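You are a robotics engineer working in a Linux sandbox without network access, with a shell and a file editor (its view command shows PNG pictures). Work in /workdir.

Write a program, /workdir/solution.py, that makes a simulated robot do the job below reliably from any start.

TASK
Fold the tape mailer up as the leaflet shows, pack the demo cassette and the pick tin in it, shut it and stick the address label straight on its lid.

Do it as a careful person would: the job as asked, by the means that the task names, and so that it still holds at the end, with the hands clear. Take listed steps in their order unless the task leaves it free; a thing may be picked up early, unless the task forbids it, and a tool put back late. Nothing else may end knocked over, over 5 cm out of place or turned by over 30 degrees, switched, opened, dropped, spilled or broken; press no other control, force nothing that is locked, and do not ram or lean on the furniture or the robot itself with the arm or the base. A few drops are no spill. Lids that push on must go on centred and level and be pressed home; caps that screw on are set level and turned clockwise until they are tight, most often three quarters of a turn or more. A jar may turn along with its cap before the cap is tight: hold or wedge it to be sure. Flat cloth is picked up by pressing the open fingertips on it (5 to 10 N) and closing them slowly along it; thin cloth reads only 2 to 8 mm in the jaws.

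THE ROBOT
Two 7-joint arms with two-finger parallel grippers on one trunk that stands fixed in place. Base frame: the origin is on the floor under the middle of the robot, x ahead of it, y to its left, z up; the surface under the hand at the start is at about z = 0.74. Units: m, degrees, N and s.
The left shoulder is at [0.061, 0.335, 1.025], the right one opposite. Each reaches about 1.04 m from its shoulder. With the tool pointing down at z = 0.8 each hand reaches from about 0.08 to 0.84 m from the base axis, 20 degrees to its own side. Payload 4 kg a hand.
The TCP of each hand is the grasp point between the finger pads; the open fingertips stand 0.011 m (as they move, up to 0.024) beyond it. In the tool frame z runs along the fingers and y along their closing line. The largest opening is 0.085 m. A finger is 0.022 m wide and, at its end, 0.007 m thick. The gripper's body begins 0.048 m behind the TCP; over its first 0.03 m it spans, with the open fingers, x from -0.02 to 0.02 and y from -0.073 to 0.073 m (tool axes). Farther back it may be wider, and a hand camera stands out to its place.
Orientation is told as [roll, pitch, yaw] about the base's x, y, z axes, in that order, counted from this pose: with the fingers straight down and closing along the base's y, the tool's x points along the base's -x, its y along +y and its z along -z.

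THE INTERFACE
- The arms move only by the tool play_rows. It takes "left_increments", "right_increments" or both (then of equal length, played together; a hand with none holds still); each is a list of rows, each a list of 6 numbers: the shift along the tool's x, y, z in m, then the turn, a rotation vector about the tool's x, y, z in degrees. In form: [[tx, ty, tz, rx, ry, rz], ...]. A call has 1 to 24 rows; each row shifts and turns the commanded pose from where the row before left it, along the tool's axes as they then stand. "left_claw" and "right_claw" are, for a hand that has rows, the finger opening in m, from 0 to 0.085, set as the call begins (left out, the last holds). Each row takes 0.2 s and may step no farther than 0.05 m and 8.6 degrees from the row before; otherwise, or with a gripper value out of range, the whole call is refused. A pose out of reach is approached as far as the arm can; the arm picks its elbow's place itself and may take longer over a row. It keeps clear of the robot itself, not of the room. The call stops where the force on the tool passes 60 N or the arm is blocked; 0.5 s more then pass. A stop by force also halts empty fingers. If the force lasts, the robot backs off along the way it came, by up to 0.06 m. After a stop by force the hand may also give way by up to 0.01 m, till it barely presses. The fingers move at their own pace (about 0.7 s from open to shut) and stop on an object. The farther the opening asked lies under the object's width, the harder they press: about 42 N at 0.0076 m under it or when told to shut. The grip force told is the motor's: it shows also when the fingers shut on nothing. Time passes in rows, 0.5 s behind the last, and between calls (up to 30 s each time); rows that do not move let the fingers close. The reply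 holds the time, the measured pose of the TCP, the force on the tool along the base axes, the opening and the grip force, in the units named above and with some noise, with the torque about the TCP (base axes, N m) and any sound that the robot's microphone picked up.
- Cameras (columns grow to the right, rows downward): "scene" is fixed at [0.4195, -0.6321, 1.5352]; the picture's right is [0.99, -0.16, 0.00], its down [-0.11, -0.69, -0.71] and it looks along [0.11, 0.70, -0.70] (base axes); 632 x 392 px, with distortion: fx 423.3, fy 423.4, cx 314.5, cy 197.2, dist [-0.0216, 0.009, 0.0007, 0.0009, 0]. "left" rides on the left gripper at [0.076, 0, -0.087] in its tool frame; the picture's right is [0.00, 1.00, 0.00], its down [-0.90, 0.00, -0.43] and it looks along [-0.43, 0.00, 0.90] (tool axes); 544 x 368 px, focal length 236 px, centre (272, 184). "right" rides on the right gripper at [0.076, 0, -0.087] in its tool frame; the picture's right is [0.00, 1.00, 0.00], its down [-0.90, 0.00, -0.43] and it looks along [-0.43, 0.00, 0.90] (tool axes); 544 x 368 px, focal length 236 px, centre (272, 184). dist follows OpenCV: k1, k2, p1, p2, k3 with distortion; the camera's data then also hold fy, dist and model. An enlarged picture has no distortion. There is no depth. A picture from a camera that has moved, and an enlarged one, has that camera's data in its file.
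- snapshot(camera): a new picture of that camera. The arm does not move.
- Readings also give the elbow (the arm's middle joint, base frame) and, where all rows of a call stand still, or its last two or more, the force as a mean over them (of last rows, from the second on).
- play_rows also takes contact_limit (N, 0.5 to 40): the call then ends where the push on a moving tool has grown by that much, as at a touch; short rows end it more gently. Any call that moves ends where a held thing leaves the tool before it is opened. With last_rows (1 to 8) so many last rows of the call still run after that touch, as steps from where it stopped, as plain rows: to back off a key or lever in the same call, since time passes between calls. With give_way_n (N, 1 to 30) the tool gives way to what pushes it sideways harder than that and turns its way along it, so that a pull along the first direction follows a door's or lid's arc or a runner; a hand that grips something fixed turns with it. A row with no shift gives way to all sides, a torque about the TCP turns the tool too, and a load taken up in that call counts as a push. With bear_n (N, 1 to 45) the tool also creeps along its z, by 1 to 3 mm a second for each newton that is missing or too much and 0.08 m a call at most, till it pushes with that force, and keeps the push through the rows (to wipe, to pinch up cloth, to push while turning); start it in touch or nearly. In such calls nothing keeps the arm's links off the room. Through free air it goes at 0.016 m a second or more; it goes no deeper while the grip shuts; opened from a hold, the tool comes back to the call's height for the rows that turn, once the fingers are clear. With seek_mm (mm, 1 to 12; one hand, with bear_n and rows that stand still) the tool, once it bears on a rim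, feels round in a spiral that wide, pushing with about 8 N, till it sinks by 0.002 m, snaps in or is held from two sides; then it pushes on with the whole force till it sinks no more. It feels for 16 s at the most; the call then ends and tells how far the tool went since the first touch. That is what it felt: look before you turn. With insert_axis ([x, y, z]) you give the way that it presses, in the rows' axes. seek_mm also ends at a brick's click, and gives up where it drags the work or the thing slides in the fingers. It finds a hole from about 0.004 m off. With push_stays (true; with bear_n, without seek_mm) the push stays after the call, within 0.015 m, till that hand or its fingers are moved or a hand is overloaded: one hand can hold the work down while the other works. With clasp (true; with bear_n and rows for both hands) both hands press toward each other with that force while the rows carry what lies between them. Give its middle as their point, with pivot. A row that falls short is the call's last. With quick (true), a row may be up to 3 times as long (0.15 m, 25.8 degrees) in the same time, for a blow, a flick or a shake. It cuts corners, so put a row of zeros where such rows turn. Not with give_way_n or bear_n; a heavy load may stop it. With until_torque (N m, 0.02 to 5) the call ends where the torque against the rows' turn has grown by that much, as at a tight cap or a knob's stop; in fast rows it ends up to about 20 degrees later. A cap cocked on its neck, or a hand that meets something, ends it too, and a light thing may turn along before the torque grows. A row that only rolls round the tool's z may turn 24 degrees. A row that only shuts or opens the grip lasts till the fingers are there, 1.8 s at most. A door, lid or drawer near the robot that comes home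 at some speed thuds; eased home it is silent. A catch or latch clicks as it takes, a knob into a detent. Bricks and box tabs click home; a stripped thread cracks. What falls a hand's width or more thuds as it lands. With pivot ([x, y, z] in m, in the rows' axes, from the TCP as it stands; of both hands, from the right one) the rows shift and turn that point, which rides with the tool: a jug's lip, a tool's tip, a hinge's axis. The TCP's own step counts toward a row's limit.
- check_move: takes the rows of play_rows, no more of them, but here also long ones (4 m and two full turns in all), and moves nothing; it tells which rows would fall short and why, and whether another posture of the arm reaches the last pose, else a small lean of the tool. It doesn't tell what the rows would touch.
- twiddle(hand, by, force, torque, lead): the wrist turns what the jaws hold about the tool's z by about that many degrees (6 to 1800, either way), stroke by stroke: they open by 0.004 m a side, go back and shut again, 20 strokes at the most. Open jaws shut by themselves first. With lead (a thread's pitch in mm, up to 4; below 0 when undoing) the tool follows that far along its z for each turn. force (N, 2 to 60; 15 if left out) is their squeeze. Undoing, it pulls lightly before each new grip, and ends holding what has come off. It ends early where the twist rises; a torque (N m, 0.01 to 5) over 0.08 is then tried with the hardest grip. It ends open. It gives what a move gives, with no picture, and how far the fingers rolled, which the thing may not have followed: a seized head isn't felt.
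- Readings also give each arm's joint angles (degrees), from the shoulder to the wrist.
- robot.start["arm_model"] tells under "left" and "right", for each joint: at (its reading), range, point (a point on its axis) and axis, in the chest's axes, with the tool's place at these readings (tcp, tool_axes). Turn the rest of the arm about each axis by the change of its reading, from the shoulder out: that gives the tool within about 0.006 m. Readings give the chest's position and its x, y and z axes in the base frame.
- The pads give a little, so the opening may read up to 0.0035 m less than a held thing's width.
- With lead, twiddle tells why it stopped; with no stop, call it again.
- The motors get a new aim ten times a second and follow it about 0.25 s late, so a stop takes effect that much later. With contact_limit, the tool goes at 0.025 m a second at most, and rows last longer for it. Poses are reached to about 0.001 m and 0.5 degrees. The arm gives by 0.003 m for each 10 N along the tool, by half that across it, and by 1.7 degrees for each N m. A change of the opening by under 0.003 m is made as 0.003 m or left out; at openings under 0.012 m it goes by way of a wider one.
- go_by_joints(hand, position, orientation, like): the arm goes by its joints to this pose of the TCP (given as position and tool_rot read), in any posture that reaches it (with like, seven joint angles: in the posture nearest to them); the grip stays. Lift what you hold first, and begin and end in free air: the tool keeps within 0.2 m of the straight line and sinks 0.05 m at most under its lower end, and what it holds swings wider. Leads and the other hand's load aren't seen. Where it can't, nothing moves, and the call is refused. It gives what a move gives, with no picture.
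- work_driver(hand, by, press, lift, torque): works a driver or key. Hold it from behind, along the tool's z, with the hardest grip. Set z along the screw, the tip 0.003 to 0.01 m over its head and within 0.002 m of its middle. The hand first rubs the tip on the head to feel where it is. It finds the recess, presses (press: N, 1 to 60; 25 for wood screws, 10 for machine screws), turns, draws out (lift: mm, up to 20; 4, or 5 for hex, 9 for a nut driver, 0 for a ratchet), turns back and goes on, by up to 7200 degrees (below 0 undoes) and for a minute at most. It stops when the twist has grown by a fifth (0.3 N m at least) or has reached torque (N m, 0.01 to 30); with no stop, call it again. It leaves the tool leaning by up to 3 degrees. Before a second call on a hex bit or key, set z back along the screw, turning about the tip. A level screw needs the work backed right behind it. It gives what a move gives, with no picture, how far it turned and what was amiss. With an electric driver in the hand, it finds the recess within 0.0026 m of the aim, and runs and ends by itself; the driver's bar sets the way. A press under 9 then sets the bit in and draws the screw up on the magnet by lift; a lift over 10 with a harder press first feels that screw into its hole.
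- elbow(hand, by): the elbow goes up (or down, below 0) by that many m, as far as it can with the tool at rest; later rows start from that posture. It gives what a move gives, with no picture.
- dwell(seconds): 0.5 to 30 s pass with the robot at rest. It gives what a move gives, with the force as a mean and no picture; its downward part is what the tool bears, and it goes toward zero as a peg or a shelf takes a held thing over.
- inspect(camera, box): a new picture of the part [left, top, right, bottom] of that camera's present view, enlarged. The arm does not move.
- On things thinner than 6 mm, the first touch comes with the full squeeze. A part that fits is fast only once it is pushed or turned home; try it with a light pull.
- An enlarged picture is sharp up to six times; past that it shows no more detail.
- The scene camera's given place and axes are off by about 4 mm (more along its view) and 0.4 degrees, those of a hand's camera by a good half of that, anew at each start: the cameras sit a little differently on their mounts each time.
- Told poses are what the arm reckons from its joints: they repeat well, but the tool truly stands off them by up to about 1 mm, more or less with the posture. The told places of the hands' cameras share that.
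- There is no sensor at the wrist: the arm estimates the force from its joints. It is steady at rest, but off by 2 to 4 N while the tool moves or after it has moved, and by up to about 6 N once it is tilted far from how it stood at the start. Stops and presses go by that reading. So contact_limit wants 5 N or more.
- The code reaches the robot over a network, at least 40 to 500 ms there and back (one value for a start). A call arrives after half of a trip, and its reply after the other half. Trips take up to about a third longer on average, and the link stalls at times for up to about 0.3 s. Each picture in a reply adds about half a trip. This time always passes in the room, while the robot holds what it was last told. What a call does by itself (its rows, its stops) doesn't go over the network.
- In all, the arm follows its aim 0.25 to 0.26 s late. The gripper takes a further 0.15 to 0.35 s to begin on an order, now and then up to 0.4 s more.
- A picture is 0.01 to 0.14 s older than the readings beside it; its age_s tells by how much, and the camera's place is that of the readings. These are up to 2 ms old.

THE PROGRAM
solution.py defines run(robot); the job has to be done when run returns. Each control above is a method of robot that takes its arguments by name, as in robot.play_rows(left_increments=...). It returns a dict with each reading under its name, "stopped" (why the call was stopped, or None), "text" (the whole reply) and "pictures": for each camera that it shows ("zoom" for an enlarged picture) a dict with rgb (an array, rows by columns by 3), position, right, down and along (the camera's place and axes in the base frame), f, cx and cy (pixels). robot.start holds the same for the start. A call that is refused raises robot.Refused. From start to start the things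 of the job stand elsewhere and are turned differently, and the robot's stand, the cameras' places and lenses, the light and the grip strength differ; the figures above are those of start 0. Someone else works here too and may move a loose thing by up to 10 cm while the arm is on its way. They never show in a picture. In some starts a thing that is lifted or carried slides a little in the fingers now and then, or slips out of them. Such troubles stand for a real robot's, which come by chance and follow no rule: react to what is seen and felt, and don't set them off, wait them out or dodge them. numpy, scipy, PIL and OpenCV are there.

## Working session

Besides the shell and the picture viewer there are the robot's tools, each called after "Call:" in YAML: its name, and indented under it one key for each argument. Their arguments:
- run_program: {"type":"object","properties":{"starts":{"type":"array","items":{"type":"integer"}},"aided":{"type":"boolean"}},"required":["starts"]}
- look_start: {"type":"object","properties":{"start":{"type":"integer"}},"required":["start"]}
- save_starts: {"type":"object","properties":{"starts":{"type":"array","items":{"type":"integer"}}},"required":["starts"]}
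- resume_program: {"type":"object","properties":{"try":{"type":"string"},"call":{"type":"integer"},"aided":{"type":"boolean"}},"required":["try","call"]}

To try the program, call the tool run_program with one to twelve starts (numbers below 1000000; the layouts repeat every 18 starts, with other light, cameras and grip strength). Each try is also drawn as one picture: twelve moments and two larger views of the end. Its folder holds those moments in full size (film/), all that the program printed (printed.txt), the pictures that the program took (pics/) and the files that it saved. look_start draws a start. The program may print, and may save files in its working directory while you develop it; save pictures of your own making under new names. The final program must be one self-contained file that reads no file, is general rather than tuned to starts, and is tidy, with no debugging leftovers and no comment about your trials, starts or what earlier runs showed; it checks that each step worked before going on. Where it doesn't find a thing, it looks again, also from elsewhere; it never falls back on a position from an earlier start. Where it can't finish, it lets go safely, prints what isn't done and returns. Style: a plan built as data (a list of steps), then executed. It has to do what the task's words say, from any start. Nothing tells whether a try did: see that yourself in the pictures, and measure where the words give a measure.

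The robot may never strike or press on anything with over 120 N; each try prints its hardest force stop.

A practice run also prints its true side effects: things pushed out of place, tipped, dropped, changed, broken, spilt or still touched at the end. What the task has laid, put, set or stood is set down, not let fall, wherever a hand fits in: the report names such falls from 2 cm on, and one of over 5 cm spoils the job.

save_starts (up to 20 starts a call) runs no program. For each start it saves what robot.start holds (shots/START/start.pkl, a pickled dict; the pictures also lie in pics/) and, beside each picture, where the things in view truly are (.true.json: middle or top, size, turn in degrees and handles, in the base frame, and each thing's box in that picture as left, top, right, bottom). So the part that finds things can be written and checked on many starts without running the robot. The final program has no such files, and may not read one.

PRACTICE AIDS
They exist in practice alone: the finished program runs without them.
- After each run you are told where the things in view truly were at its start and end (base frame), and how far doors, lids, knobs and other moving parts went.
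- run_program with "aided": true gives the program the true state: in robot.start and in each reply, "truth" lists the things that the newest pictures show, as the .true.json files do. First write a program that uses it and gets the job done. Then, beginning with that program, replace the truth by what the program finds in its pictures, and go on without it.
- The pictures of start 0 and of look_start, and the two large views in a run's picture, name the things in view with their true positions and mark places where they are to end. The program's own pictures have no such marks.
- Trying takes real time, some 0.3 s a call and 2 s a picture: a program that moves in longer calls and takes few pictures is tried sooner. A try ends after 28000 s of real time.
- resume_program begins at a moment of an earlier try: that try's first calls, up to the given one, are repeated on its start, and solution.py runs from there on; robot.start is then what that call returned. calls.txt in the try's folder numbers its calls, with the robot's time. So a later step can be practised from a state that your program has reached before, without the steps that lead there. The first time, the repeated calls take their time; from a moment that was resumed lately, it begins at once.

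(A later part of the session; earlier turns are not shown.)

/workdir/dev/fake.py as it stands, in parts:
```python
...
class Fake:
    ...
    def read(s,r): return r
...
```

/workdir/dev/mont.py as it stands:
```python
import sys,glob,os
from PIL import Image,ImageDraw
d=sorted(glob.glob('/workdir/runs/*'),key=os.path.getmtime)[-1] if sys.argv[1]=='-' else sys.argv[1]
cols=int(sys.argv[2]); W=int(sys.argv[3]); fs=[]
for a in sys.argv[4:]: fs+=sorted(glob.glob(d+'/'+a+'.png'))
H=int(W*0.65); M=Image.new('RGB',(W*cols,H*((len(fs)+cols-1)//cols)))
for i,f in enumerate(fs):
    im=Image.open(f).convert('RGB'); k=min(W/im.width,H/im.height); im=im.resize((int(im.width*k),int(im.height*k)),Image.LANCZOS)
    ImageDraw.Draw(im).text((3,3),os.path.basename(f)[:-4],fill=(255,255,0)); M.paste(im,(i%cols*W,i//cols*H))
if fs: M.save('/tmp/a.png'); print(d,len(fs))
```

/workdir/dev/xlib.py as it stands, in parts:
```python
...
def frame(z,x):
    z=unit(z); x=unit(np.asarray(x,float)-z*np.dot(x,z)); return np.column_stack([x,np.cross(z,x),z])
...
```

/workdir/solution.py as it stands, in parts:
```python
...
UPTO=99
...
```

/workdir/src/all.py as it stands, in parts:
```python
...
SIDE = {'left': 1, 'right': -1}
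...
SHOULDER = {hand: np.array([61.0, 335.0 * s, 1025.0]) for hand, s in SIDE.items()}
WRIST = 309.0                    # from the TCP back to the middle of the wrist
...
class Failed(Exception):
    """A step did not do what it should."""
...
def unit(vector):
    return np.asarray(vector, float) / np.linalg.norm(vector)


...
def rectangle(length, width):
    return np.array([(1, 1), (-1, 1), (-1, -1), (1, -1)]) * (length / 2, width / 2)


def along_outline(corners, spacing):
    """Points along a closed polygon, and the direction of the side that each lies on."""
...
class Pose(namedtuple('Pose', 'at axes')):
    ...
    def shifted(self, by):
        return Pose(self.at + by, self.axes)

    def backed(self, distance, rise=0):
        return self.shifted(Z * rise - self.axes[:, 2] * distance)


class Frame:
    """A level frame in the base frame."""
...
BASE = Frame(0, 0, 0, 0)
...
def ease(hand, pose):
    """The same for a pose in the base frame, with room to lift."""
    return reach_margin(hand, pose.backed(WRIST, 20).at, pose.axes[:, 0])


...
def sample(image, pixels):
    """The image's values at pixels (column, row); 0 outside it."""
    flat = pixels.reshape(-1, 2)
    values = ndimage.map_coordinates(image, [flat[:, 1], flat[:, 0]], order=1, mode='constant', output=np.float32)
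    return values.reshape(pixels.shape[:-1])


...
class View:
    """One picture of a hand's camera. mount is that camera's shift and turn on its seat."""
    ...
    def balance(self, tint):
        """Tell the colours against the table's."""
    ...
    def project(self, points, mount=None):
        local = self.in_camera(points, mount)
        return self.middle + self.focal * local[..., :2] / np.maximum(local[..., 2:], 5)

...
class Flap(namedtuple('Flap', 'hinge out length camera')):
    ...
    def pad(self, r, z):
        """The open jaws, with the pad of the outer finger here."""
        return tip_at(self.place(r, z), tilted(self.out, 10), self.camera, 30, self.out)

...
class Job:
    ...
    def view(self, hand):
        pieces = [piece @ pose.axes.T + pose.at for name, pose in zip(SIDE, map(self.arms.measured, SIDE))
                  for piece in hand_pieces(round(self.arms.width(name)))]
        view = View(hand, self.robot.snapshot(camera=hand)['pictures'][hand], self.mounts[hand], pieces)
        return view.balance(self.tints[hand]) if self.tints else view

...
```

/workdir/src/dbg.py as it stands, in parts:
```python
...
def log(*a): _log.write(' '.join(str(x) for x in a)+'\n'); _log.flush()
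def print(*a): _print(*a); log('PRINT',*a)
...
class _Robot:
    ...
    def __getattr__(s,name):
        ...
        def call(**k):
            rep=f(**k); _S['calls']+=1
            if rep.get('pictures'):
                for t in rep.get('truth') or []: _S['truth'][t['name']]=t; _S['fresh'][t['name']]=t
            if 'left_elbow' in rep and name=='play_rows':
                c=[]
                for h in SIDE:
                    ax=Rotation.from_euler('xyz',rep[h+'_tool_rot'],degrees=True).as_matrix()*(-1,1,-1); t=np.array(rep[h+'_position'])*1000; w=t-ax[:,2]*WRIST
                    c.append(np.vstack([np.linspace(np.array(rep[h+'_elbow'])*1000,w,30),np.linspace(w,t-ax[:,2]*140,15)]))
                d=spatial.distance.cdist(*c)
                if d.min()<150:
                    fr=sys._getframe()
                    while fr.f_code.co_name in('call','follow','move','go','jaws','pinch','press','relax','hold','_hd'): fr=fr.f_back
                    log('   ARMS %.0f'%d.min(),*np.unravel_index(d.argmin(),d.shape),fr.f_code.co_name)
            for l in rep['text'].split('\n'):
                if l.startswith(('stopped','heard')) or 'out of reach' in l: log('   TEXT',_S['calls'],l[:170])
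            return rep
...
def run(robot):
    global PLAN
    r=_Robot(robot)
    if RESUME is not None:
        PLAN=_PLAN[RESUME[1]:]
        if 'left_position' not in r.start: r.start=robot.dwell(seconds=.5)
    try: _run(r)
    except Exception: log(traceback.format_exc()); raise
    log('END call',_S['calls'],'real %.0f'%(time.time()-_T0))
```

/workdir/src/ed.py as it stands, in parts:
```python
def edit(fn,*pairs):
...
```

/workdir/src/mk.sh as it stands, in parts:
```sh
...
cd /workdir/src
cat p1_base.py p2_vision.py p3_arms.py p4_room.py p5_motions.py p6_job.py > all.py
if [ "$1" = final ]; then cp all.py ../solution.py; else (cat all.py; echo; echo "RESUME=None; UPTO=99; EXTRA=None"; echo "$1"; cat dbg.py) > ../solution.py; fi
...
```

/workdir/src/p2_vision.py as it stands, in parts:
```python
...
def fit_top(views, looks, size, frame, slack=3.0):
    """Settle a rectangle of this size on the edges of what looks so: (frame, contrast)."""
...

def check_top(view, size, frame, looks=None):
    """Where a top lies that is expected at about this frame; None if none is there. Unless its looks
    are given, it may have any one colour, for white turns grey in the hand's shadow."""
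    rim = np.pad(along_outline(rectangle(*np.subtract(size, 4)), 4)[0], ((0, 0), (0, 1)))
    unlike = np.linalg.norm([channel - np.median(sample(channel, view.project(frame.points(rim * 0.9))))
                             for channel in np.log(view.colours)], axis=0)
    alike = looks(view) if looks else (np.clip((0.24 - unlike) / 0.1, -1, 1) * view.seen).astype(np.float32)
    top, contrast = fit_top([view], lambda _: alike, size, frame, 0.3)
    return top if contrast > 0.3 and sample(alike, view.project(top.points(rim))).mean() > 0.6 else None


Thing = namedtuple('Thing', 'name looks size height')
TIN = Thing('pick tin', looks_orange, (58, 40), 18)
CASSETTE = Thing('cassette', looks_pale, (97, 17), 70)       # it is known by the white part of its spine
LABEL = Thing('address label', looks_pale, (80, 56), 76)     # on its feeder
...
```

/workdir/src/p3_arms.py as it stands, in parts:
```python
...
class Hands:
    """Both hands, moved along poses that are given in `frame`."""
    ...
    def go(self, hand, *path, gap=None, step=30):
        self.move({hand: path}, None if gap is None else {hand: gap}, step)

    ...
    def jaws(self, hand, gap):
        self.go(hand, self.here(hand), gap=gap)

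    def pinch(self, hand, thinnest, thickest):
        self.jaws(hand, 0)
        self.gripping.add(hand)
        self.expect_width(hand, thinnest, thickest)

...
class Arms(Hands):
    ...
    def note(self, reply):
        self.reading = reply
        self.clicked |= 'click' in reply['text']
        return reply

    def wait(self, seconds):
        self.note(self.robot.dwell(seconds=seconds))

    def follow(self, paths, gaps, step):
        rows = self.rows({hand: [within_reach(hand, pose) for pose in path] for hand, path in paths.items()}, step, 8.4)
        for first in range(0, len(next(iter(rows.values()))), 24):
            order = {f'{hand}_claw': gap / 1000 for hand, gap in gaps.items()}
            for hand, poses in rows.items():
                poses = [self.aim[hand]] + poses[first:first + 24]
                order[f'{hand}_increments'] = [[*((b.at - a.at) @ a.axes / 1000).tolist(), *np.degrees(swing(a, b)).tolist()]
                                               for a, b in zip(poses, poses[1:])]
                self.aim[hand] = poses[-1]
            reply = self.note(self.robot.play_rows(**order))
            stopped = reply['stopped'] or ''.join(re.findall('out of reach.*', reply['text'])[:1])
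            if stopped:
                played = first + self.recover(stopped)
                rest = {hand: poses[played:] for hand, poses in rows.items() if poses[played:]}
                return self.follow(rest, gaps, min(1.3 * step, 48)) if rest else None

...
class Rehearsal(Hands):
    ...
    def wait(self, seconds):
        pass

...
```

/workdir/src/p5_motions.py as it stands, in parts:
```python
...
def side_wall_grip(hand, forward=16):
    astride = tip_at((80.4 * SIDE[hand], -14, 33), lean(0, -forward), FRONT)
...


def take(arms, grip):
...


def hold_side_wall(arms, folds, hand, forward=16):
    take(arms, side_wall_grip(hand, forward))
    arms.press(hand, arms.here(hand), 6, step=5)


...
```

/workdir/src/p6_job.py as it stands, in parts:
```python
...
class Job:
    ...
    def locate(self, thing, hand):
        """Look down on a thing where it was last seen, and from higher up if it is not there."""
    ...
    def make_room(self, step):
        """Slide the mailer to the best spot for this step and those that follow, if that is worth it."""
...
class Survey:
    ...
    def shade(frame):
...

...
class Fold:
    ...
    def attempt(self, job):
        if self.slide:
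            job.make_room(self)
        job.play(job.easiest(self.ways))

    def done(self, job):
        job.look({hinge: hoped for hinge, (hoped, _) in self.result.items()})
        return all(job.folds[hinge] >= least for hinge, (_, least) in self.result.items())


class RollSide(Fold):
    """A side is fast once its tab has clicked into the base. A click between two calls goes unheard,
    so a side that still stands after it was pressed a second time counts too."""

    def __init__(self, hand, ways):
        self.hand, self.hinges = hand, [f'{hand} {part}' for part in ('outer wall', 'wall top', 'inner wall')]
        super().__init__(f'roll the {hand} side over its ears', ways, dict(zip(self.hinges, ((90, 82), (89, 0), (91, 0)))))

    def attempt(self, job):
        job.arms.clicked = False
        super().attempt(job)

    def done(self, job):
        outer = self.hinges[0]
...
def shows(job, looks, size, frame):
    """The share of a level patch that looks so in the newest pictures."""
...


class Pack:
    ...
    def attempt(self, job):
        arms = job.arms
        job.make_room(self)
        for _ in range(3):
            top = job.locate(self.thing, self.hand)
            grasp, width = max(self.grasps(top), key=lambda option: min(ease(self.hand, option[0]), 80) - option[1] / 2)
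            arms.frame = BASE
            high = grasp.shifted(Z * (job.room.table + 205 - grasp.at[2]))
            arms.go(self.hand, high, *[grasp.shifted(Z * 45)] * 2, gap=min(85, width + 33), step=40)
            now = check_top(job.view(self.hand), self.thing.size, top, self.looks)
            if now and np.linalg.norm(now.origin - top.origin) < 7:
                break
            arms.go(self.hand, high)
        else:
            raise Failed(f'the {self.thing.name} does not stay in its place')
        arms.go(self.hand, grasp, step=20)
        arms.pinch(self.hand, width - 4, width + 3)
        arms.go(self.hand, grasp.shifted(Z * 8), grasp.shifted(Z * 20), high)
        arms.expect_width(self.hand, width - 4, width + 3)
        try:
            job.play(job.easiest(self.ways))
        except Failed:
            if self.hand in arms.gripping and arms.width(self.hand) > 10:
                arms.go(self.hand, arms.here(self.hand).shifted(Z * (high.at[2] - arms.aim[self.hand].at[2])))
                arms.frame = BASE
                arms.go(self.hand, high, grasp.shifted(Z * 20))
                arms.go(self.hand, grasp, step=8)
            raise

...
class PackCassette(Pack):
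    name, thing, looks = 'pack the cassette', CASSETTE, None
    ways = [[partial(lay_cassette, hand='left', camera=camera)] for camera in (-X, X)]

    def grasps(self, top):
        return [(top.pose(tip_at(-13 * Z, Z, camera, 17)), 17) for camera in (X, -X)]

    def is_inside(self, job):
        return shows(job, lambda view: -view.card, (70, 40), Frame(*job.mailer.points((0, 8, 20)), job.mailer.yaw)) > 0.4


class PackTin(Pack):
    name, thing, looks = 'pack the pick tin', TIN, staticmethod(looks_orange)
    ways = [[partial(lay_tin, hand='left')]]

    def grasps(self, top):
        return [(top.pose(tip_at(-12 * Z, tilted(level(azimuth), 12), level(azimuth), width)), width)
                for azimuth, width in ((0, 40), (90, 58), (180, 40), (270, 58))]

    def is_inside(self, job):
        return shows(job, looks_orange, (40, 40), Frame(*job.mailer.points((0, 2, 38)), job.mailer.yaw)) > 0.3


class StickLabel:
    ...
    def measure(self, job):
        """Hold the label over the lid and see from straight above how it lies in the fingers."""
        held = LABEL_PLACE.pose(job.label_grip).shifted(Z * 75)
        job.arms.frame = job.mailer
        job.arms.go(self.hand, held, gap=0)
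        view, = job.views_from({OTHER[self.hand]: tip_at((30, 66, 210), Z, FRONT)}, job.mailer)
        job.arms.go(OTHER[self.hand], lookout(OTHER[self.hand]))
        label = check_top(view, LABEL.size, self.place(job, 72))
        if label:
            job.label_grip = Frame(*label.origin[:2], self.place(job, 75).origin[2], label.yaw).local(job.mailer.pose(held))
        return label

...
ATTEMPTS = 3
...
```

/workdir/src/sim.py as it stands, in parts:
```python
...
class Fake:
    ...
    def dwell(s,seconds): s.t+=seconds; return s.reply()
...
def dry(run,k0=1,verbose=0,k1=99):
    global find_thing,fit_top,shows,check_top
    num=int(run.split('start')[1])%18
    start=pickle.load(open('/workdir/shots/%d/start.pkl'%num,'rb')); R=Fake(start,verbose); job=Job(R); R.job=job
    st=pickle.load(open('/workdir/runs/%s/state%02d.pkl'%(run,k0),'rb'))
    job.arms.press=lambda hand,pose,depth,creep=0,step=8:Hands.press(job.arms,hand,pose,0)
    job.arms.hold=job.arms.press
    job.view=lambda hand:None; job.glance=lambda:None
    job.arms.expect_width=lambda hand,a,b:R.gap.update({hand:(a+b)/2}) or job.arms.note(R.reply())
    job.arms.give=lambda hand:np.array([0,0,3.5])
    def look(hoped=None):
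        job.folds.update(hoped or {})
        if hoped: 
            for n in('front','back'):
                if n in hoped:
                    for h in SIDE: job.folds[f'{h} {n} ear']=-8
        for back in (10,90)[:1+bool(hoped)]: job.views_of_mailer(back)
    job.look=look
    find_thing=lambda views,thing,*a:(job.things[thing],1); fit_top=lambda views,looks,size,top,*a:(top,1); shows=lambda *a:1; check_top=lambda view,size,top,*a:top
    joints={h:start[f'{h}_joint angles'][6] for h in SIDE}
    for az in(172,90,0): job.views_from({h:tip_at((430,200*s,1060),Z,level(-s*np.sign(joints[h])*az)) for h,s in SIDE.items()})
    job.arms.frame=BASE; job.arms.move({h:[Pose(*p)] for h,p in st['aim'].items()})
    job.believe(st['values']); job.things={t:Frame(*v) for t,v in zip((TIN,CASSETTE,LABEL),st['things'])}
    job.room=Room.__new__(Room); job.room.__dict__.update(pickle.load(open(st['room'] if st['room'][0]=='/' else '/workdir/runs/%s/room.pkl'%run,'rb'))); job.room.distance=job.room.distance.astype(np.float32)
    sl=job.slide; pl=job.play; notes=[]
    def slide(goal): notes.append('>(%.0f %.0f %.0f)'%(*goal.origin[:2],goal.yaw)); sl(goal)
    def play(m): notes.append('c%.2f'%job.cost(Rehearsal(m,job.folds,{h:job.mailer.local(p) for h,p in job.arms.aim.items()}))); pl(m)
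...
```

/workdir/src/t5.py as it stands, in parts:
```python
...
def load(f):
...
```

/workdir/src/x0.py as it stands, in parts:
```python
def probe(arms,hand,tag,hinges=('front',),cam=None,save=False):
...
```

View /tmp/a.png

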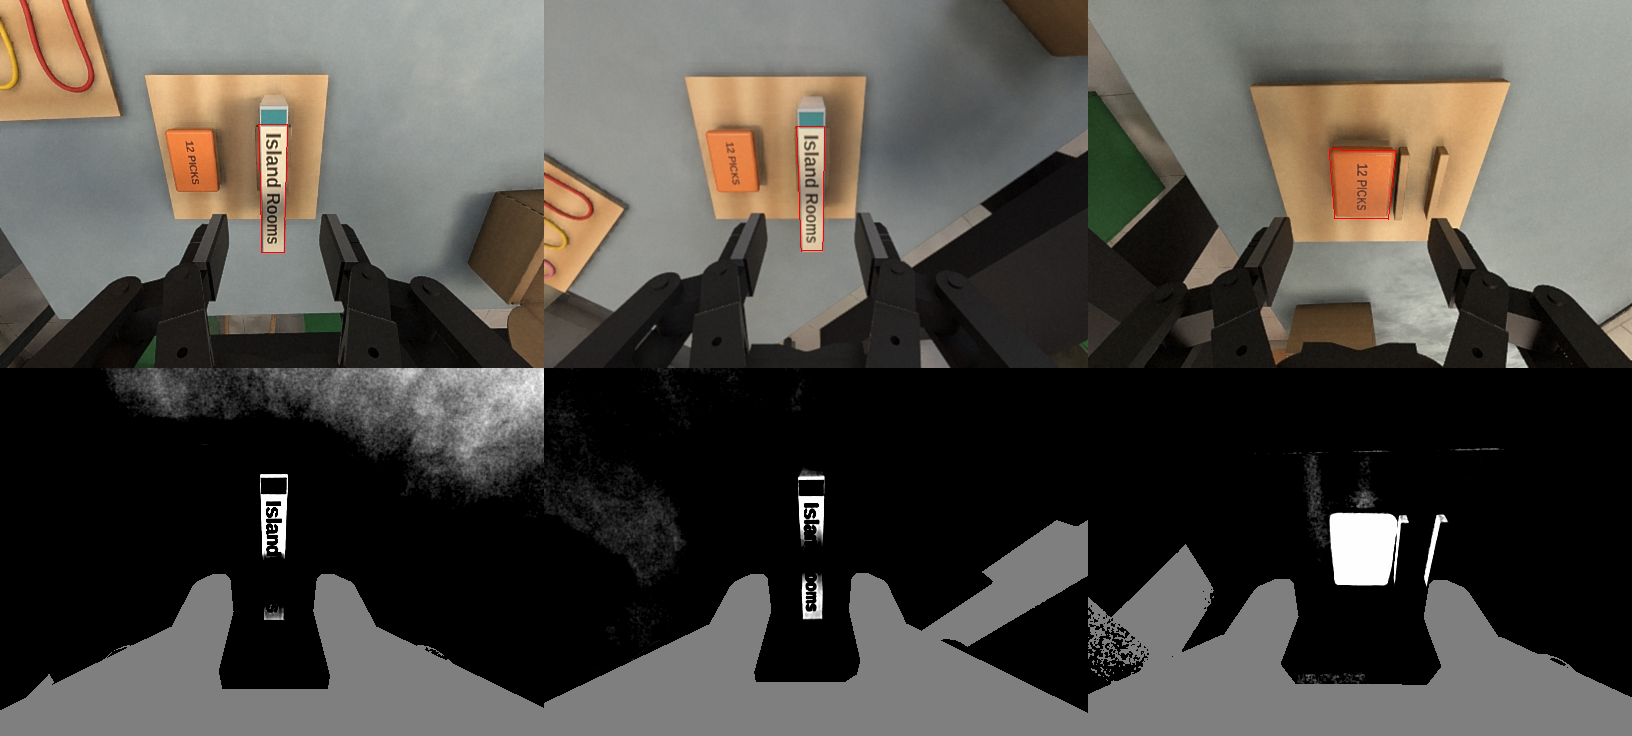

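```bash
cd /workdir/runs; ls 089_start36/film 089_start43/film; sed -n '150,182p' 089_start36/calls.txt | cut -c1-200; grep -A22 "STEP 8" 089_start43/log.txt | cut -c1-200; sed -n '220,240p' 089_start43/calls.txt | cut -c1-200; for s in 37 39 40 42 43; do grep -A14 "STEP [68]" 089_start$s/log.txt | grep -E "give|hold" | tr -s ' ' | tr '\n' ';'; echo; done
```

```text
089_start36/film:
00_0s.png
01_28s.png
02_54s.png
03_86s.png
04_112s.png
05_141s.png
06_176s.png
07_223s.png
08_276s.png
09_363s.png
10_447s.png
11_526s.png

089_start43/film:
00_0s.png
01_26s.png
02_52s.png
03_83s.png
04_115s.png
05_149s.png
06_178s.png
07_225s.png
08_281s.png
09_348s.png
10_434s.png
11_512s.png
150 269.1 s play_rows
151 271.8 s play_rows
152 272.8 s play_rows
153 274.3 s play_rows
154 275.8 s play_rows
155 278.3 s play_rows
156 280.2 s play_rows
157 281.8 s play_rows
158 283.5 s play_rows
159 284.8 s play_rows
160 286.5 s play_rows
161 287.9 s play_rows
162 289.8 s play_rows
163 291.1 s play_rows
164 292.4 s play_rows
165 293.3 s play_rows
166 294.4 s play_rows
167 296.7 s play_rows
168 297.6 s play_rows
169 299.1 s play_rows
170 300.3 s play_rows
171 302.2 s play_rows
172 303.5 s play_rows
173 305.4 s play_rows
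174 308.6 s play_rows
175 309.9 s play_rows
176 311.2 s play_rows
177 312.1 s play_rows
178 313.8 s play_rows
179 315.0 s play_rows
180 316.9 s play_rows
181 318.2 s play_rows
182 320.1 s play_rows
STEP 8 roll the right side over its ears call 219 t=344/692
  play c219 cost 0.16
   width left 9.7
  glance#21 c224 q0.87 (400 144 90) err [-0.1  0.4] -0.0 LfrontE=85/89
   give r [ 0.8 -0.6  3.1]
   give r [-3.7 -1.2  2. ]
   give r [-3.9 -1.5 -0.6]
   width right 2.8
   give r [ 1.2 -0.8 13.8]
   ARMS 108 12 29 roll_side
   TEXT 235 right hand out of reach, approached as far as the arm can: row 8 (row 8: the arm would meet the other arm; short by 0.011 m and 0.0 degrees)
   ARMS 108 12 29 recover
   ARMS 108 12 29 roll_side
   TEXT 237 right hand out of reach, approached as far as the arm can: row 1 (row 1: the arm would meet the other arm; short by 0.021 m and 0.0 degrees)
PRINT roll the right side over its ears: out of reach, approached as far as the arm can: row 1 (row 1: the arm would meet the other arm; short by 0.021 m and 0.0 degrees)
   ARMS 109 12 29 let_go
   ARMS 109 12 29 let_go
   TEXT 239 right hand out of reach, approached as far as the arm can: row 1 (row 1: the arm would meet the other arm; short by 0.03 m and 0.0 degrees)
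   ARMS 111 12 29 let_go
   ARMS 111 12 29 let_go
   ARMS 144 14 29 let_go
   ARMS 143 14 29 let_go
   ARMS 107 10 29 let_go
220 347.9 s play_rows
221 349.2 s play_rows
222 350.2 s play_rows
223 350.3 s snapshot
224 350.4 s snapshot
225 352.4 s play_rows
226 353.2 s play_rows
227 354.2 s play_rows
228 355.5 s play_rows
229 357.7 s play_rows
230 358.7 s play_rows
231 361.3 s play_rows
232 362.0 s play_rows
233 363.4 s play_rows
234 364.8 s play_rows
235 370.1 s play_rows
236 370.8 s play_rows
237 371.6 s play_rows
238 372.8 s play_rows
239 373.5 s play_rows
240 374.5 s play_rows
 hold r F [-0.7 0.7 21.7] aim off [ -2. 4.1 -12.7]; give l [ 1.3 -0.2 2.8]; give l [ 5. -0.7 2. ]; give l [ 5.1 -0.7 -0.3]; give l [1.5 0.3 7.7]; hold r F [-0.8 1.1 26.2] aim off [ -3.4 2.4 -14.4]; give r [0. 0.8 3.2]; give r [-3.3 -0.4 2.1]; give r [-3.2 0.2 0.1]; give r [-0.6 0.3 7.3];
 hold r F [-1.9 -0.5 20.1] aim off [ -1.7 3.2 -12.5]; give l [-1.1 0.6 3.4]; give l [3.6 0.2 1.7]; give l [3.6 0.6 0.4]; give l [-0.2 0.6 10.6]; hold r F [-1.9 1.6 27.5] aim off [ -1.7 1.8 -14. ]; give r [-1.1 0.3 3. ]; give r [-3.6 -0.4 2.3]; give r [-4.3 -0.4 -0.3]; give r [-1. 0.2 8.8]; hold l F [-0. 0.2 26.8] aim off [ 5.1 4.5 -18.1];
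 hold r F [-5. 2.8 17.5] aim off [-0.3 -0.2 -9.2]; give l [1.1 0.9 4.2]; give l [ 4.5 -0.6 1.8]; give l [ 5.3 -0.7 -0.7]; give l [ 1.4 -0.2 7.5]; hold r F [-5.3 4.7 29.9] aim off [ -2.5 -0.4 -11.6]; give r [-1.6 0.9 3.5]; give r [-4.1 0.5 2.8]; give r [-4.4 1. 0.1]; give r [-1.8 1.3 8.1]; hold l F [ 0. 0. 28.4] aim off [ 5.1 3.1 -18.9];
 hold r F [-0.2 0.9 21.4] aim off [ -2.7 4.4 -15.2]; give l [0.4 0.8 4. ]; give l [3.8 0.3 2. ]; give l [4.5 0.4 0.2]; give l [ 0.5 1. 11.7]; hold r F [ 1.3 2.2 27.4] aim off [ -2.9 6.1 -18.5]; give r [-0.7 -0.5 4.3]; give r [-4. -0.1 1.6]; give r [-4.7 -0.2 -1. ]; give r [ 1. -0.2 16.8];
 hold r F [ 0.1 -0.5 20.1] aim off [ -4.7 4.1 -14.2]; give l [0.5 0.1 2.6]; give l [ 4.1 -0.6 2.3]; give l [ 4.8 -0.6 0.1]; give l [ 0.7 -0.1 9.3]; hold r F [-0.2 -1.1 24.1] aim off [ -9.7 3.5 -17.6]; give r [ 0.8 -0.6 3.1]; give r [-3.7 -1.2 2. ]; give r [-3.9 -1.5 -0.6]; give r [ 1.2 -0.8 13.8];
```

View /workdir/runs/089_start36/film.png

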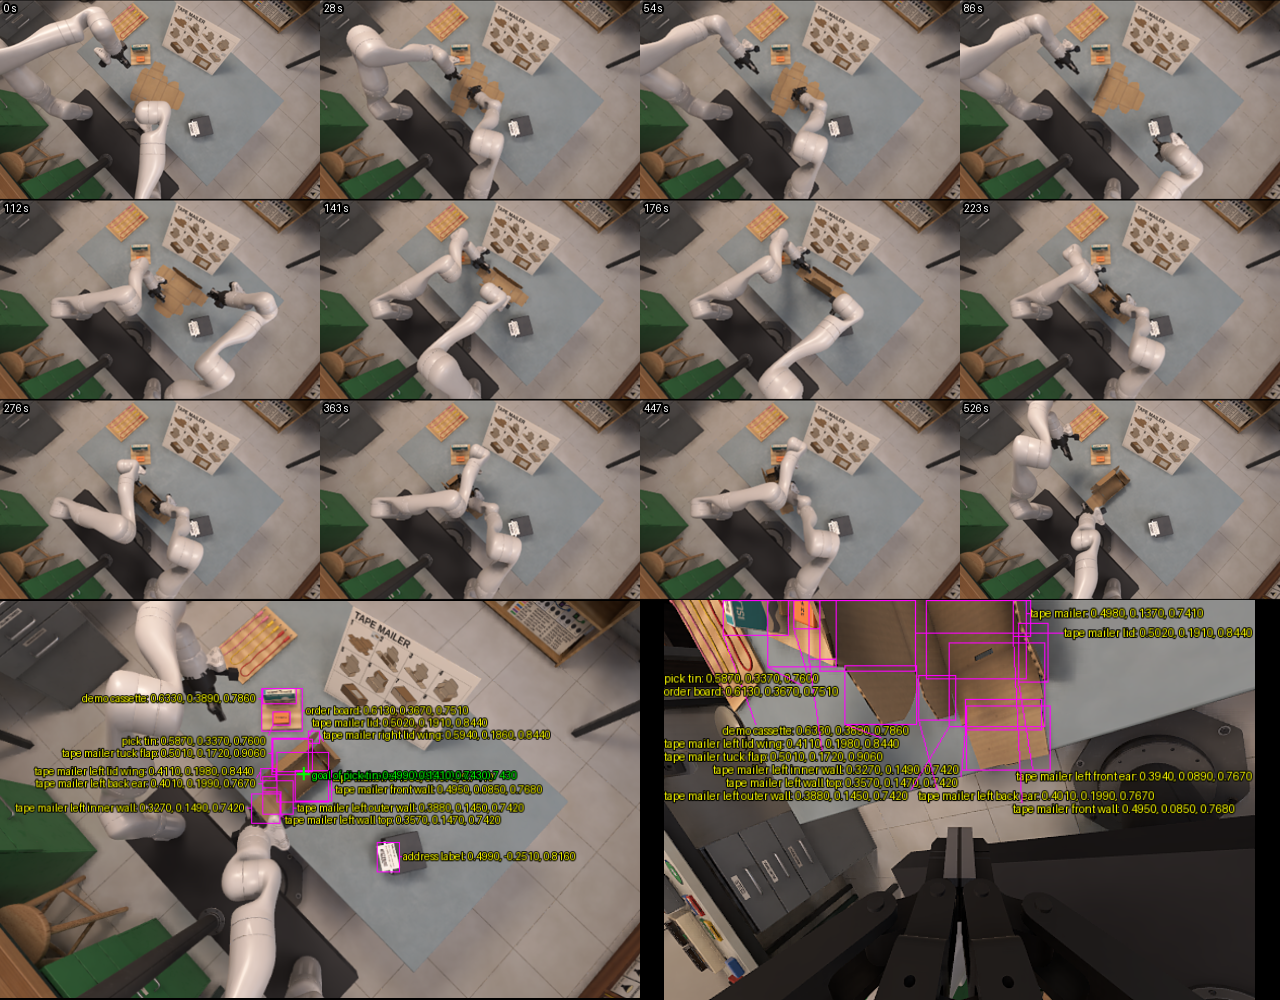

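```bash
cd /workdir/runs; python3 /workdir/dev/mont.py /workdir/runs 3 520 '089_start43/film/0[1-9]*'; grep -h "ARMS" 089*/log.txt 084*/log.txt | awk '{k=$5; if(!(k in m)||$2<m[k]){m[k]=$2; w[k]=$3" "$4}} END{for(k in m) print k,m[k],w[k]}'; for s in 37 39 40 42 43; do grep -E "STEP [68]|held thing|click" 089_start$s/log.txt | grep -v ARMS| cut -c1-60 | tr -s ' ' | tr '\n' ';'; echo; done; cat ../src/x0.py ../src/x2.py
```

```text
/workdir/runs 9
click_side 142 22 29
pry 129 0 16
let_go 107 10 29
work 148 44 44
hover 130 0 27
roll_side 106 13 29
lift_back_wall 132 0 16
recover 108 12 29
tip_up 131 0 18
STEP 6 roll the left side over its ears call 142 t=310/580; TEXT 173 stopped in row 4 (left hand): the held thing lef; TEXT 182 heard: click;STEP 8 roll the right side over its ears call 221 t=473/902; TEXT 252 stopped in row 4 (right hand): the held thing le; TEXT 257 heard: click; TEXT 372 stopped in row 4 (right hand): the held thing le;
STEP 6 roll the left side over its ears call 137 t=218/444; TEXT 168 stopped in row 4 (left hand): the held thing lef; TEXT 173 heard: click;STEP 8 roll the right side over its ears call 204 t=329/649; TEXT 235 stopped in row 4 (right hand): the held thing le; TEXT 244 heard: click;
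STEP 6 roll the left side over its ears call 137 t=222/445; TEXT 168 stopped in row 4 (left hand): the held thing lef; TEXT 175 heard: click;STEP 8 roll the right side over its ears call 215 t=353/689; TEXT 246 stopped in row 4 (right hand): the held thing le; TEXT 251 heard: click;
STEP 6 roll the left side over its ears call 138 t=220/461; TEXT 169 stopped in row 4 (left hand): the held thing lef; TEXT 172 stopped in row 6 (left hand): the held thing lef; TEXT 176 heard: click;STEP 8 roll the right side over its ears call 215 t=342/692; TEXT 246 stopped in row 5 (right hand): the held thing le; TEXT 256 stopped in row 4 (right hand): the held thing le; TEXT 261 heard: click;
STEP 6 roll the left side over its ears call 138 t=220/461; TEXT 163 stopped in row 5 (left hand): the held thing lef; TEXT 171 stopped in row 4 (left hand): the held thing lef; TEXT 180 heard: click;STEP 8 roll the right side over its ears call 219 t=344/692; TEXT 269 stopped in row 4 (right hand): the held thing le; TEXT 299 stopped in row 3 (right hand): the held thing le; TEXT 306 stopped in row 2 (right hand): the held thing le; TEXT 307 stopped in row 2 (right hand): the held thing le; TEXT 311 stopped in row 3 (right hand): the held thing le;
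def probe(arms,hand,tag,hinges=('front',),cam=None,save=False):
    if isinstance(arms,Rehearsal): return
    _S['fresh']={}
    for c in ([cam] if cam else SIDE):
        r=arms.robot.snapshot(camera=c); im=r['pictures'][c]['rgb']
    tf=_true_folds(); m=_S['fresh'].get('tape mailer'); out=[]
    for h in ([hand] if hand else SIDE):
        q=arms.measured(h); tip=(q.at+q.axes[:,2]*tip_length(arms.width(h))-arms.frame.origin)@arms.frame.axes
        out+=[h[0],tip,'F',np.round(arms.force(h)@arms.frame.axes).astype(int),'w%.1f'%arms.width(h)]
    log(*[' '.join(str(x).split()) for x in ['P',tag,*out,[round(tf[h]) if h in tf else '?' for h in hinges],'' if m is None else ((np.array(m['centre'])*1000-arms.frame.origin)@arms.frame.axes)[:2]]])
RESUME=('084_start38',6); UPTO=6; ATTEMPTS=1
_go=Hands.go
def _g(s,hand,*path,gap=None,step=30):
    fr=sys._getframe(1).f_code.co_name
    _go(s,hand,*path,gap=gap,step=step)
    if isinstance(s,Arms) and fr in('click_side','bear','work') and not s.clicked: probe(s,'left','%s%d'%(fr[0],sys._getframe(1).f_lineno),('left outer wall','left wall top','left inner wall','front','back'),cam='scene')
Hands.go=_g
```

View /tmp/a.png

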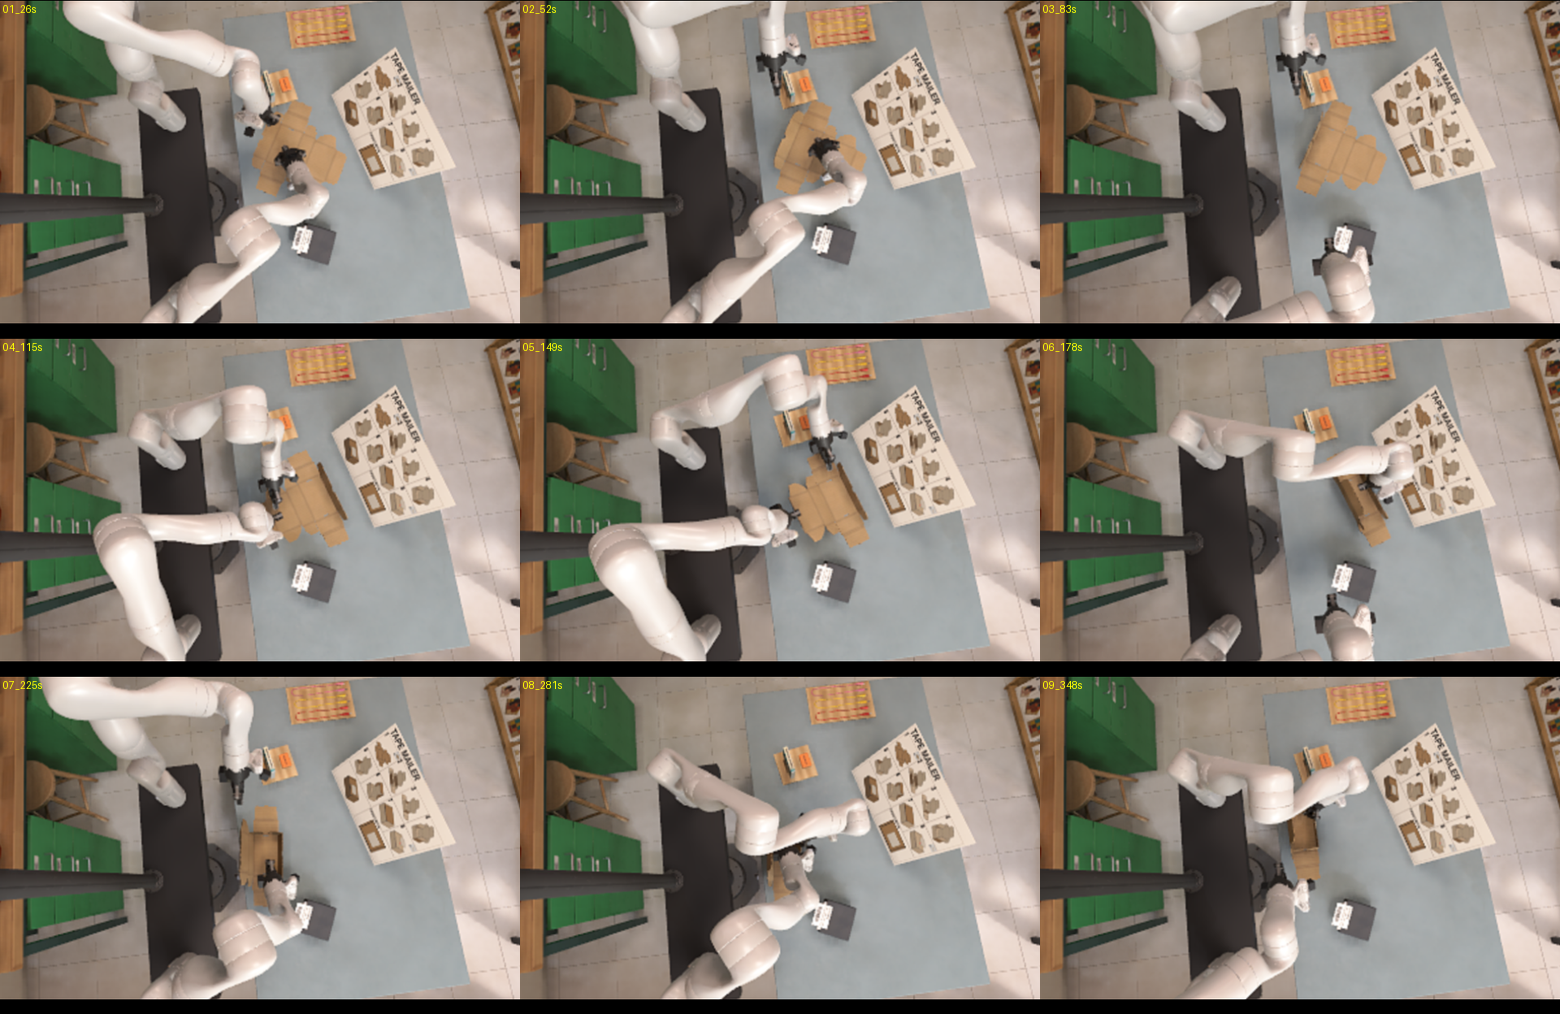

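```bash
cd /workdir/src; cat > t17.py <<'E'
import pickle,sys,glob
exec(open('all.py').read())
def outlined(view,size,frame,a=2,b=3,th=.12):
    points, ways = along_outline(rectangle(*size), 3)
    inner, outer = (view.project(frame.points(np.pad(points + ways[:, ::-1] * (d, -d), ((0, 0), (0, 1))))) for d in (-a, b))
    return np.mean(np.linalg.norm([sample(c, inner) - sample(c, outer) for c in np.log(view.colours)], axis=0) > th)
seen=set()
for f in sorted(glob.glob('/workdir/runs/08[49]*/top0[234]*.pkl')):
    d=pickle.load(open(f,'rb')); r=d['raw'][0]
    if len(d['raw'])>1 or (f[14:25],d['size']) in seen and '42' not in f: continue
    seen.add((f[14:25],d['size']))
    v=View(*r).balance(d['tints'][r[0]]); fr=Frame(*d['frame']); o=[]
    for sh in ((0,0),(2,0),(0,1.5),(0,-1.5),(0,4),(0,8),(0,17),(12,0),(-12,0),(30,0),(-30,0),(0,-40),(60,50),(-20,30)):
        g=Frame(*fr.points([*sh,0]),fr.yaw); o.append("%.2f"%outlined(v,d['size'],g))
    print(f[14:],d['size'],*o)
E
python3 t17.py
```

```text
084_start41/top024.pkl (97, 17) 1.00 1.00 0.97 0.97 0.61 0.58 0.47 0.96 0.78 0.81 0.59 0.54 0.46 0.43
084_start41/top027.pkl (58, 40) 0.94 0.97 0.95 0.91 0.89 0.62 0.72 0.80 0.50 0.44 0.34 0.31 0.27 0.22
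084_start44/top026.pkl (97, 17) 1.00 1.00 0.99 0.89 0.74 0.64 0.76 0.91 0.86 0.68 0.70 0.69 0.26 0.49
084_start44/top042.pkl (97, 17) 1.00 1.00 1.00 0.86 0.77 0.65 0.78 0.91 0.89 0.72 0.72 0.73 0.27 0.55
084_start49/top026.pkl (97, 17) 1.00 1.00 0.96 1.00 0.58 0.39 0.50 0.96 0.81 0.81 0.65 0.53 0.20 0.46
084_start49/top029.pkl (58, 40) 0.86 1.00 0.84 0.81 0.72 0.56 0.56 0.81 0.48 0.52 0.30 0.53 0.23 0.17
089_start37/top024.pkl (97, 17) 1.00 1.00 1.00 1.00 0.72 0.64 0.77 0.91 0.97 0.68 0.74 0.66 0.01 0.61
089_start37/top028.pkl (58, 40) 0.98 1.00 0.92 0.95 0.84 0.55 0.55 0.80 0.58 0.55 0.38 0.34 0.33 0.50
089_start37/top039.pkl (80, 56) 0.97 0.93 0.99 0.98 0.89 0.89 0.48 0.68 0.84 0.78 0.51 0.31 0.07 0.33
089_start39/top023.pkl (97, 17) 1.00 0.97 1.00 1.00 0.66 0.35 0.57 0.95 0.78 0.86 0.62 0.42 0.28 0.53
089_start40/top024.pkl (97, 17) 1.00 1.00 1.00 0.99 0.68 0.68 0.73 0.80 0.95 0.68 0.85 0.72 0.57 0.46
089_start40/top042.pkl (97, 17) 1.00 1.00 1.00 1.00 0.62 0.70 0.72 0.81 0.96 0.69 0.85 0.72 0.64 0.46
089_start42/top026.pkl (97, 17) 1.00 1.00 1.00 0.85 0.72 0.61 0.62 0.95 0.78 0.84 0.62 0.55 0.43 0.43
089_start42/top029.pkl (58, 40) 0.05 0.08 0.06 0.03 0.06 0.56 0.56 0.14 0.03 0.11 0.05 0.17 0.27 0.20
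089_start42/top031.pkl (58, 40) 0.97 1.00 0.95 0.98 0.81 0.39 0.58 0.80 0.52 0.48 0.45 0.77 0.11 0.03
089_start42/top034.pkl (58, 40) 1.00 1.00 0.98 0.98 0.72 0.39 0.44 0.84 0.50 0.47 0.33 0.53 0.05 0.03
089_start42/top037.pkl (58, 40) 1.00 1.00 0.97 1.00 0.73 0.39 0.45 0.83 0.48 0.48 0.41 0.59 0.06 0.09
```

```bash
cd /workdir/src; python3 - <<'E'
from ed import edit
edit('p2_vision.py',
(("def check_top(view, size, frame, looks=None):","Thing = namedtuple("),'''def plain_top(view, size, frame):
    """Where a top of any one colour lies that is expected at about this frame; None if none is there."""
    rim = np.pad(along_outline(rectangle(*np.subtract(size, 4)), 4)[0], ((0, 0), (0, 1)))
    unlike = np.linalg.norm([channel - np.median(sample(channel, view.project(frame.points(rim * 0.9))))
                             for channel in np.log(view.colours)], axis=0)
    alike = (np.clip((0.24 - unlike) / 0.1, -1, 1) * view.seen).astype(np.float32)
    top, contrast = fit_top([view], lambda _: alike, size, frame, 0.3)
    return top if contrast > 0.3 and sample(alike, view.project(top.points(rim))).mean() > 0.4 else None


def outlined(view, size, frame):
    """The share of a rectangle's outline along which the picture shows an edge, in light or shade."""
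    points, ways = along_outline(rectangle(*size), 3)
    inner, outer = (view.project(frame.points(np.pad(points + ways[:, ::-1] * (d, -d), ((0, 0), (0, 1))))) for d in (-2, 3))
    return np.mean(np.linalg.norm([sample(logs, inner) - sample(logs, outer) for logs in np.log(view.colours)], axis=0) > 0.12)


'''))
edit('p6_job.py',
(("        job.make_room(self)\n        for _ in range(3):","        arms.go(self.hand, grasp.shifted(Z * 8)"),'''        job.make_room(self)
        hindered = None
        for _ in range(5):
            top = job.locate(self.thing, self.hand)
            grasp, width = max(self.grasps(top), key=lambda option: min(ease(self.hand, option[0]), 80)
                               - option[1] / 2 - 60 * (option[1] == hindered))
            arms.frame = BASE
            high, opening = grasp.shifted(Z * (job.room.table + 205 - grasp.at[2])), min(85, width + 33)
            arms.go(self.hand, high, *[grasp.shifted(Z * 45)] * 2, gap=opening, step=40)
            if self.is_at(job.view(self.hand), top):
                arms.go(self.hand, grasp, step=15)
                try:
                    arms.pinch(self.hand, width - 4, width + 3)
                    break
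                except Failed:
                    hindered = width
                    arms.jaws(self.hand, opening)
            arms.go(self.hand, grasp.shifted(Z * 45), high)
        else:
            raise Failed(f'the {self.thing.name} could not be gripped')
'''),
("name, thing, looks = 'pack the cassette', CASSETTE, None","name, thing = 'pack the cassette', CASSETTE"),
("name, thing, looks = 'pack the pick tin', TIN, staticmethod(looks_orange)","name, thing = 'pack the pick tin', TIN"),
("""    def is_inside(self, job):
        return shows(job, lambda view: -view.card""","""    def is_at(self, view, top):
        return outlined(view, CASSETTE.size, top) > 0.87

    def is_inside(self, job):
        return shows(job, lambda view: -view.card"""),
("""    def is_inside(self, job):
        return shows(job, looks_orange""","""    def is_at(self, view, top):
        now, contrast = fit_top([view], looks_orange, TIN.size, top, 0.3)
        return contrast > 0.3 and np.linalg.norm(now.origin - top.origin) < 7

    def is_inside(self, job):
        return shows(job, looks_orange"""),
("check_top(view, LABEL.size","plain_top(view, LABEL.size"))
edit('p3_arms.py',
("""    def follow(self, paths, gaps, step):
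        rows = self.rows({hand: [within""","""    def raise_elbow(self, hand):
        \"\"\"An elbow that hangs inward is in the other arm's way.\"\"\"
        ahead, elbow = self.aim[hand].backed(WRIST).at - SHOULDER[hand], np.array(self.reading[f'{hand}_elbow']) * 1000
        if (elbow - SHOULDER[hand]) @ unit(np.cross(ahead, Z)) * SIDE[hand] > 30:
            self.note(self.robot.elbow(hand=hand, by=0.15))

    def follow(self, paths, gaps, step):
        rows = self.rows({hand: [within"""),
("""    def wait(self, seconds):
        pass
""","""    def wait(self, seconds):
        pass

    raise_elbow = wait
"""))
edit('p5_motions.py',
("""    take(arms, side_wall_grip(hand, forward))
""","""    take(arms, side_wall_grip(hand, forward))
    arms.raise_elbow(hand)
"""))
edit('dbg.py',
("""    if RESUME is not None:
        PLAN=_PLAN[RESUME[1]:]
        if 'left_position' not in r.start: r.start=robot.dwell(seconds=.5)
""","""    if RESUME is not None:
        if 'left_position' not in r.start: r.start=robot.dwell(seconds=.5)
        if isinstance(RESUME,list): RESUME=min(RESUME,key=lambda c:sum(np.linalg.norm(p[0]-np.array(r.start[h+'_position'])*1000) for h,p in pickle.load(open('/workdir/runs/%s/state%02d.pkl'%c,'rb'))['aim'].items()))
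        if UPTO is None: UPTO=RESUME[1]
        PLAN=_PLAN[RESUME[1]:]
"""),("    global PLAN\n","    global PLAN,RESUME,UPTO\n"),
("            for l in rep['text'].split('\\n'):","            if name=='elbow': log('   ELBOW',k,np.array(_S['last'][k['hand']+'_elbow'])*1000,np.array(rep[k['hand']+'_elbow'])*1000,(np.array(rep[k['hand']+'_position'])-_S['last'][k['hand']+'_position'])*1000,rep['stopped'])\n            if 'left_elbow' in rep: _S['last']=rep\n            for l in rep['text'].split('\\n'):"))
edit('sim.py',("shows,check_top","shows,plain_top,outlined"),("check_top=lambda view,size,top,*a:top","plain_top=lambda view,size,top,*a:top; outlined=shows; job.arms.raise_elbow=lambda h:0"))
E
cat > x2.py <<'E'
RESUME=[('089_start36',6),('089_start43',8)]; UPTO=None; ATTEMPTS=1
_go=Hands.go
def _g(s,hand,*path,gap=None,step=30):
    fr=sys._getframe(1).f_code.co_name; H='left' if RESUME[1]==6 else 'right'
    _go(s,hand,*path,gap=gap,step=step)
    if isinstance(s,Arms) and fr in('click_side','bear','work','roll_side') and not s.clicked and _S.setdefault('np',0)<22: _S['np']+=1; probe(s,H,'%s%d'%(fr[0],sys._getframe(1).f_lineno),(H+' outer wall',H+' wall top',H+' inner wall','front','back',H+' front ear',H+' back ear'),cam='scene')
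Hands.go=_g
E
./mk.sh "$(cat x0.py x2.py)"; python3 sim.py 0 089_start43 | tail -9
```

```text
  8 c0.17 hands=6@<lambda>:84
  9 c0.04 
 10 c0.04 
 11 c0.11 
 12 >(520 72 98) c0.08 
 13 c0.05 
 14 c0.14 
 15 c0.06 near=-3@peel_label:1274 room=-3@peel_label:1276
  calls 279 t 539
```

Call:
resume_program:
  try: "089_start36"
  call: 137
  aided: true

```text
start 36: the program ran to its end; ended at 328 s after 65 calls; force stops 0; side effects: none; picture: runs/090_start36/film.png
truly, at the start (base frame, m): tape mailer middle [0.487, 0.148, 0.741], turned -158.0 degrees; demo cassette middle [0.633, 0.389, 0.786], turned -42.0 degrees; tape mailer inside top [0.488, 0.145, 0.743], turned -158.0 degrees; pick tin middle [0.587, 0.337, 0.76], turned -42.0 degrees; address label middle [0.499, -0.251, 0.816], turned -122.0 degrees; tape mailer front wall middle [0.458, 0.219, 0.741], turned to 0.0 degrees (shut 90.0, open 0.0); tape mailer right lid wing middle [0.458, -0.027, 0.741], turned to 0.0 degrees (shut 90.0, open 0.0); tape mailer left front ear middle [0.552, 0.256, 0.741], turned to -0.0 degrees (shut 90.0, open 0.0); tape mailer right back ear middle [0.421, 0.041, 0.741], turned to 0.0 degrees (shut 90.0, open 0.0); tape mailer right inner wall middle [0.327, 0.084, 0.741], turned to -0.0 degrees (shut 90.0, open 0.0); tape mailer right wall top middle [0.355, 0.095, 0.741], turned to -0.0 degrees (shut 90.0, open 0.0); tape mailer right front ear middle [0.365, 0.18, 0.741], turned to -0.0 degrees (shut 90.0, open 0.0); tape mailer right outer wall middle [0.384, 0.107, 0.741], turned to -0.0 degrees (shut 90.0, open 0.0); order board middle [0.613, 0.367, 0.751], turned -42.0 degrees; tape mailer left outer wall middle [0.589, 0.19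, 0.741], turned to -0.0 degrees (shut 90.0, open 0.0); tape mailer lid middle [0.543, 0.008, 0.741], turned to -0.0 degrees (shut 90.0, open 0.0)
truly, at the end (base frame, m): tape mailer middle [0.425, 0.095, 0.741], turned 90.0 degrees; demo cassette middle [0.633, 0.389, 0.786], turned -42.0 degrees; tape mailer inside top [0.421, 0.095, 0.743], turned 90.0 degrees; pick tin middle [0.587, 0.337, 0.76], turned -42.0 degrees; address label middle [0.499, -0.251, 0.816], turned -122.0 degrees; tape mailer left lid wing middle [0.372, 0.004, 0.844], turned to 0.3 degrees (shut 90.0, open 0.0); tape mailer right lid wing middle [0.373, 0.187, 0.844], turned to 1.4 degrees (shut 90.0, open 0.0); tape mailer tuck flap middle [0.377, 0.095, 0.914], turned to 21.5 degrees (shut 90.0, open 0.0); tape mailer lid middle [0.372, 0.095, 0.844], turned to -1.4 degrees (shut 90.0, open 0.0); tape mailer right wall top middle [0.426, 0.176, 0.797], turned to 78.1 degrees (shut 90.0, open 0.0); tape mailer left back ear middle [0.373, -0.006, 0.767], turned to -7.3 degrees (shut 90.0, open 0.0); tape mailer right back ear middle [0.397, 0.175, 0.768], turned to 89.4 degrees (shut 90.0, open 0.0); tape mailer right outer wall middle [0.426, 0.179, 0.769], turned to 89.6 degrees (shut 90.0, open 0.0); tape mailer right inner wall middle [0.426, 0.172, 0.771], turned to 101.0 degrees (shut 90.0, open 0.0); tape mailer left inner wall middle [0.425, -0.077, 0.742], turned to -0.0 degrees (shut 90.0, open 0.0); tape mailer left wall top middle [0.425, -0.047, 0.742], turned to -0.0 degrees (shut 90.0, open 0.0)
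truly, parts that move: tape mailer front wall turns from 90 (shut) to 0 (open) degrees: 0 at the start, 0 to 145.5 on the way, 88.3 at the end; tape mailer right lid wing turns from 90 (shut) to 0 (open) degrees: 0 at the start, 0 to 1.5 on the way, 1.4 at the end; tape mailer left front ear turns from 90 (shut) to 0 (open) degrees: -0 at the start, -25.5 to 0.1 on the way, -9.8 at the end; tape mailer right back ear turns from 90 (shut) to 0 (open) degrees: 0 at the start, -22.8 to 152.5 on the way, 89.4 at the end; tape mailer right inner wall turns from 90 (shut) to 0 (open) degrees: -0 at the start, -0 to 136 on the way, 101 at the end; tape mailer right wall top turns from 90 (shut) to 0 (open) degrees: -0 at the start, -0.1 to 79.7 on the way, 78.1 at the end; tape mailer right front ear turns from 90 (shut) to 0 (open) degrees: -0 at the start, -25.5 to 148.5 on the way, 89.4 at the end; tape mailer right outer wall turns from 90 (shut) to 0 (open) degrees: -0 at the start, -0.2 to 90.4 on the way, 89.6 at the end
Gave up (practice stop). Not done: turn the right ears in; roll the right side over its ears; pack the cassette; pack the pick tin; turn the left wing in; turn the right wing in; bend the tuck flap; shut the lid; stick the label on
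```

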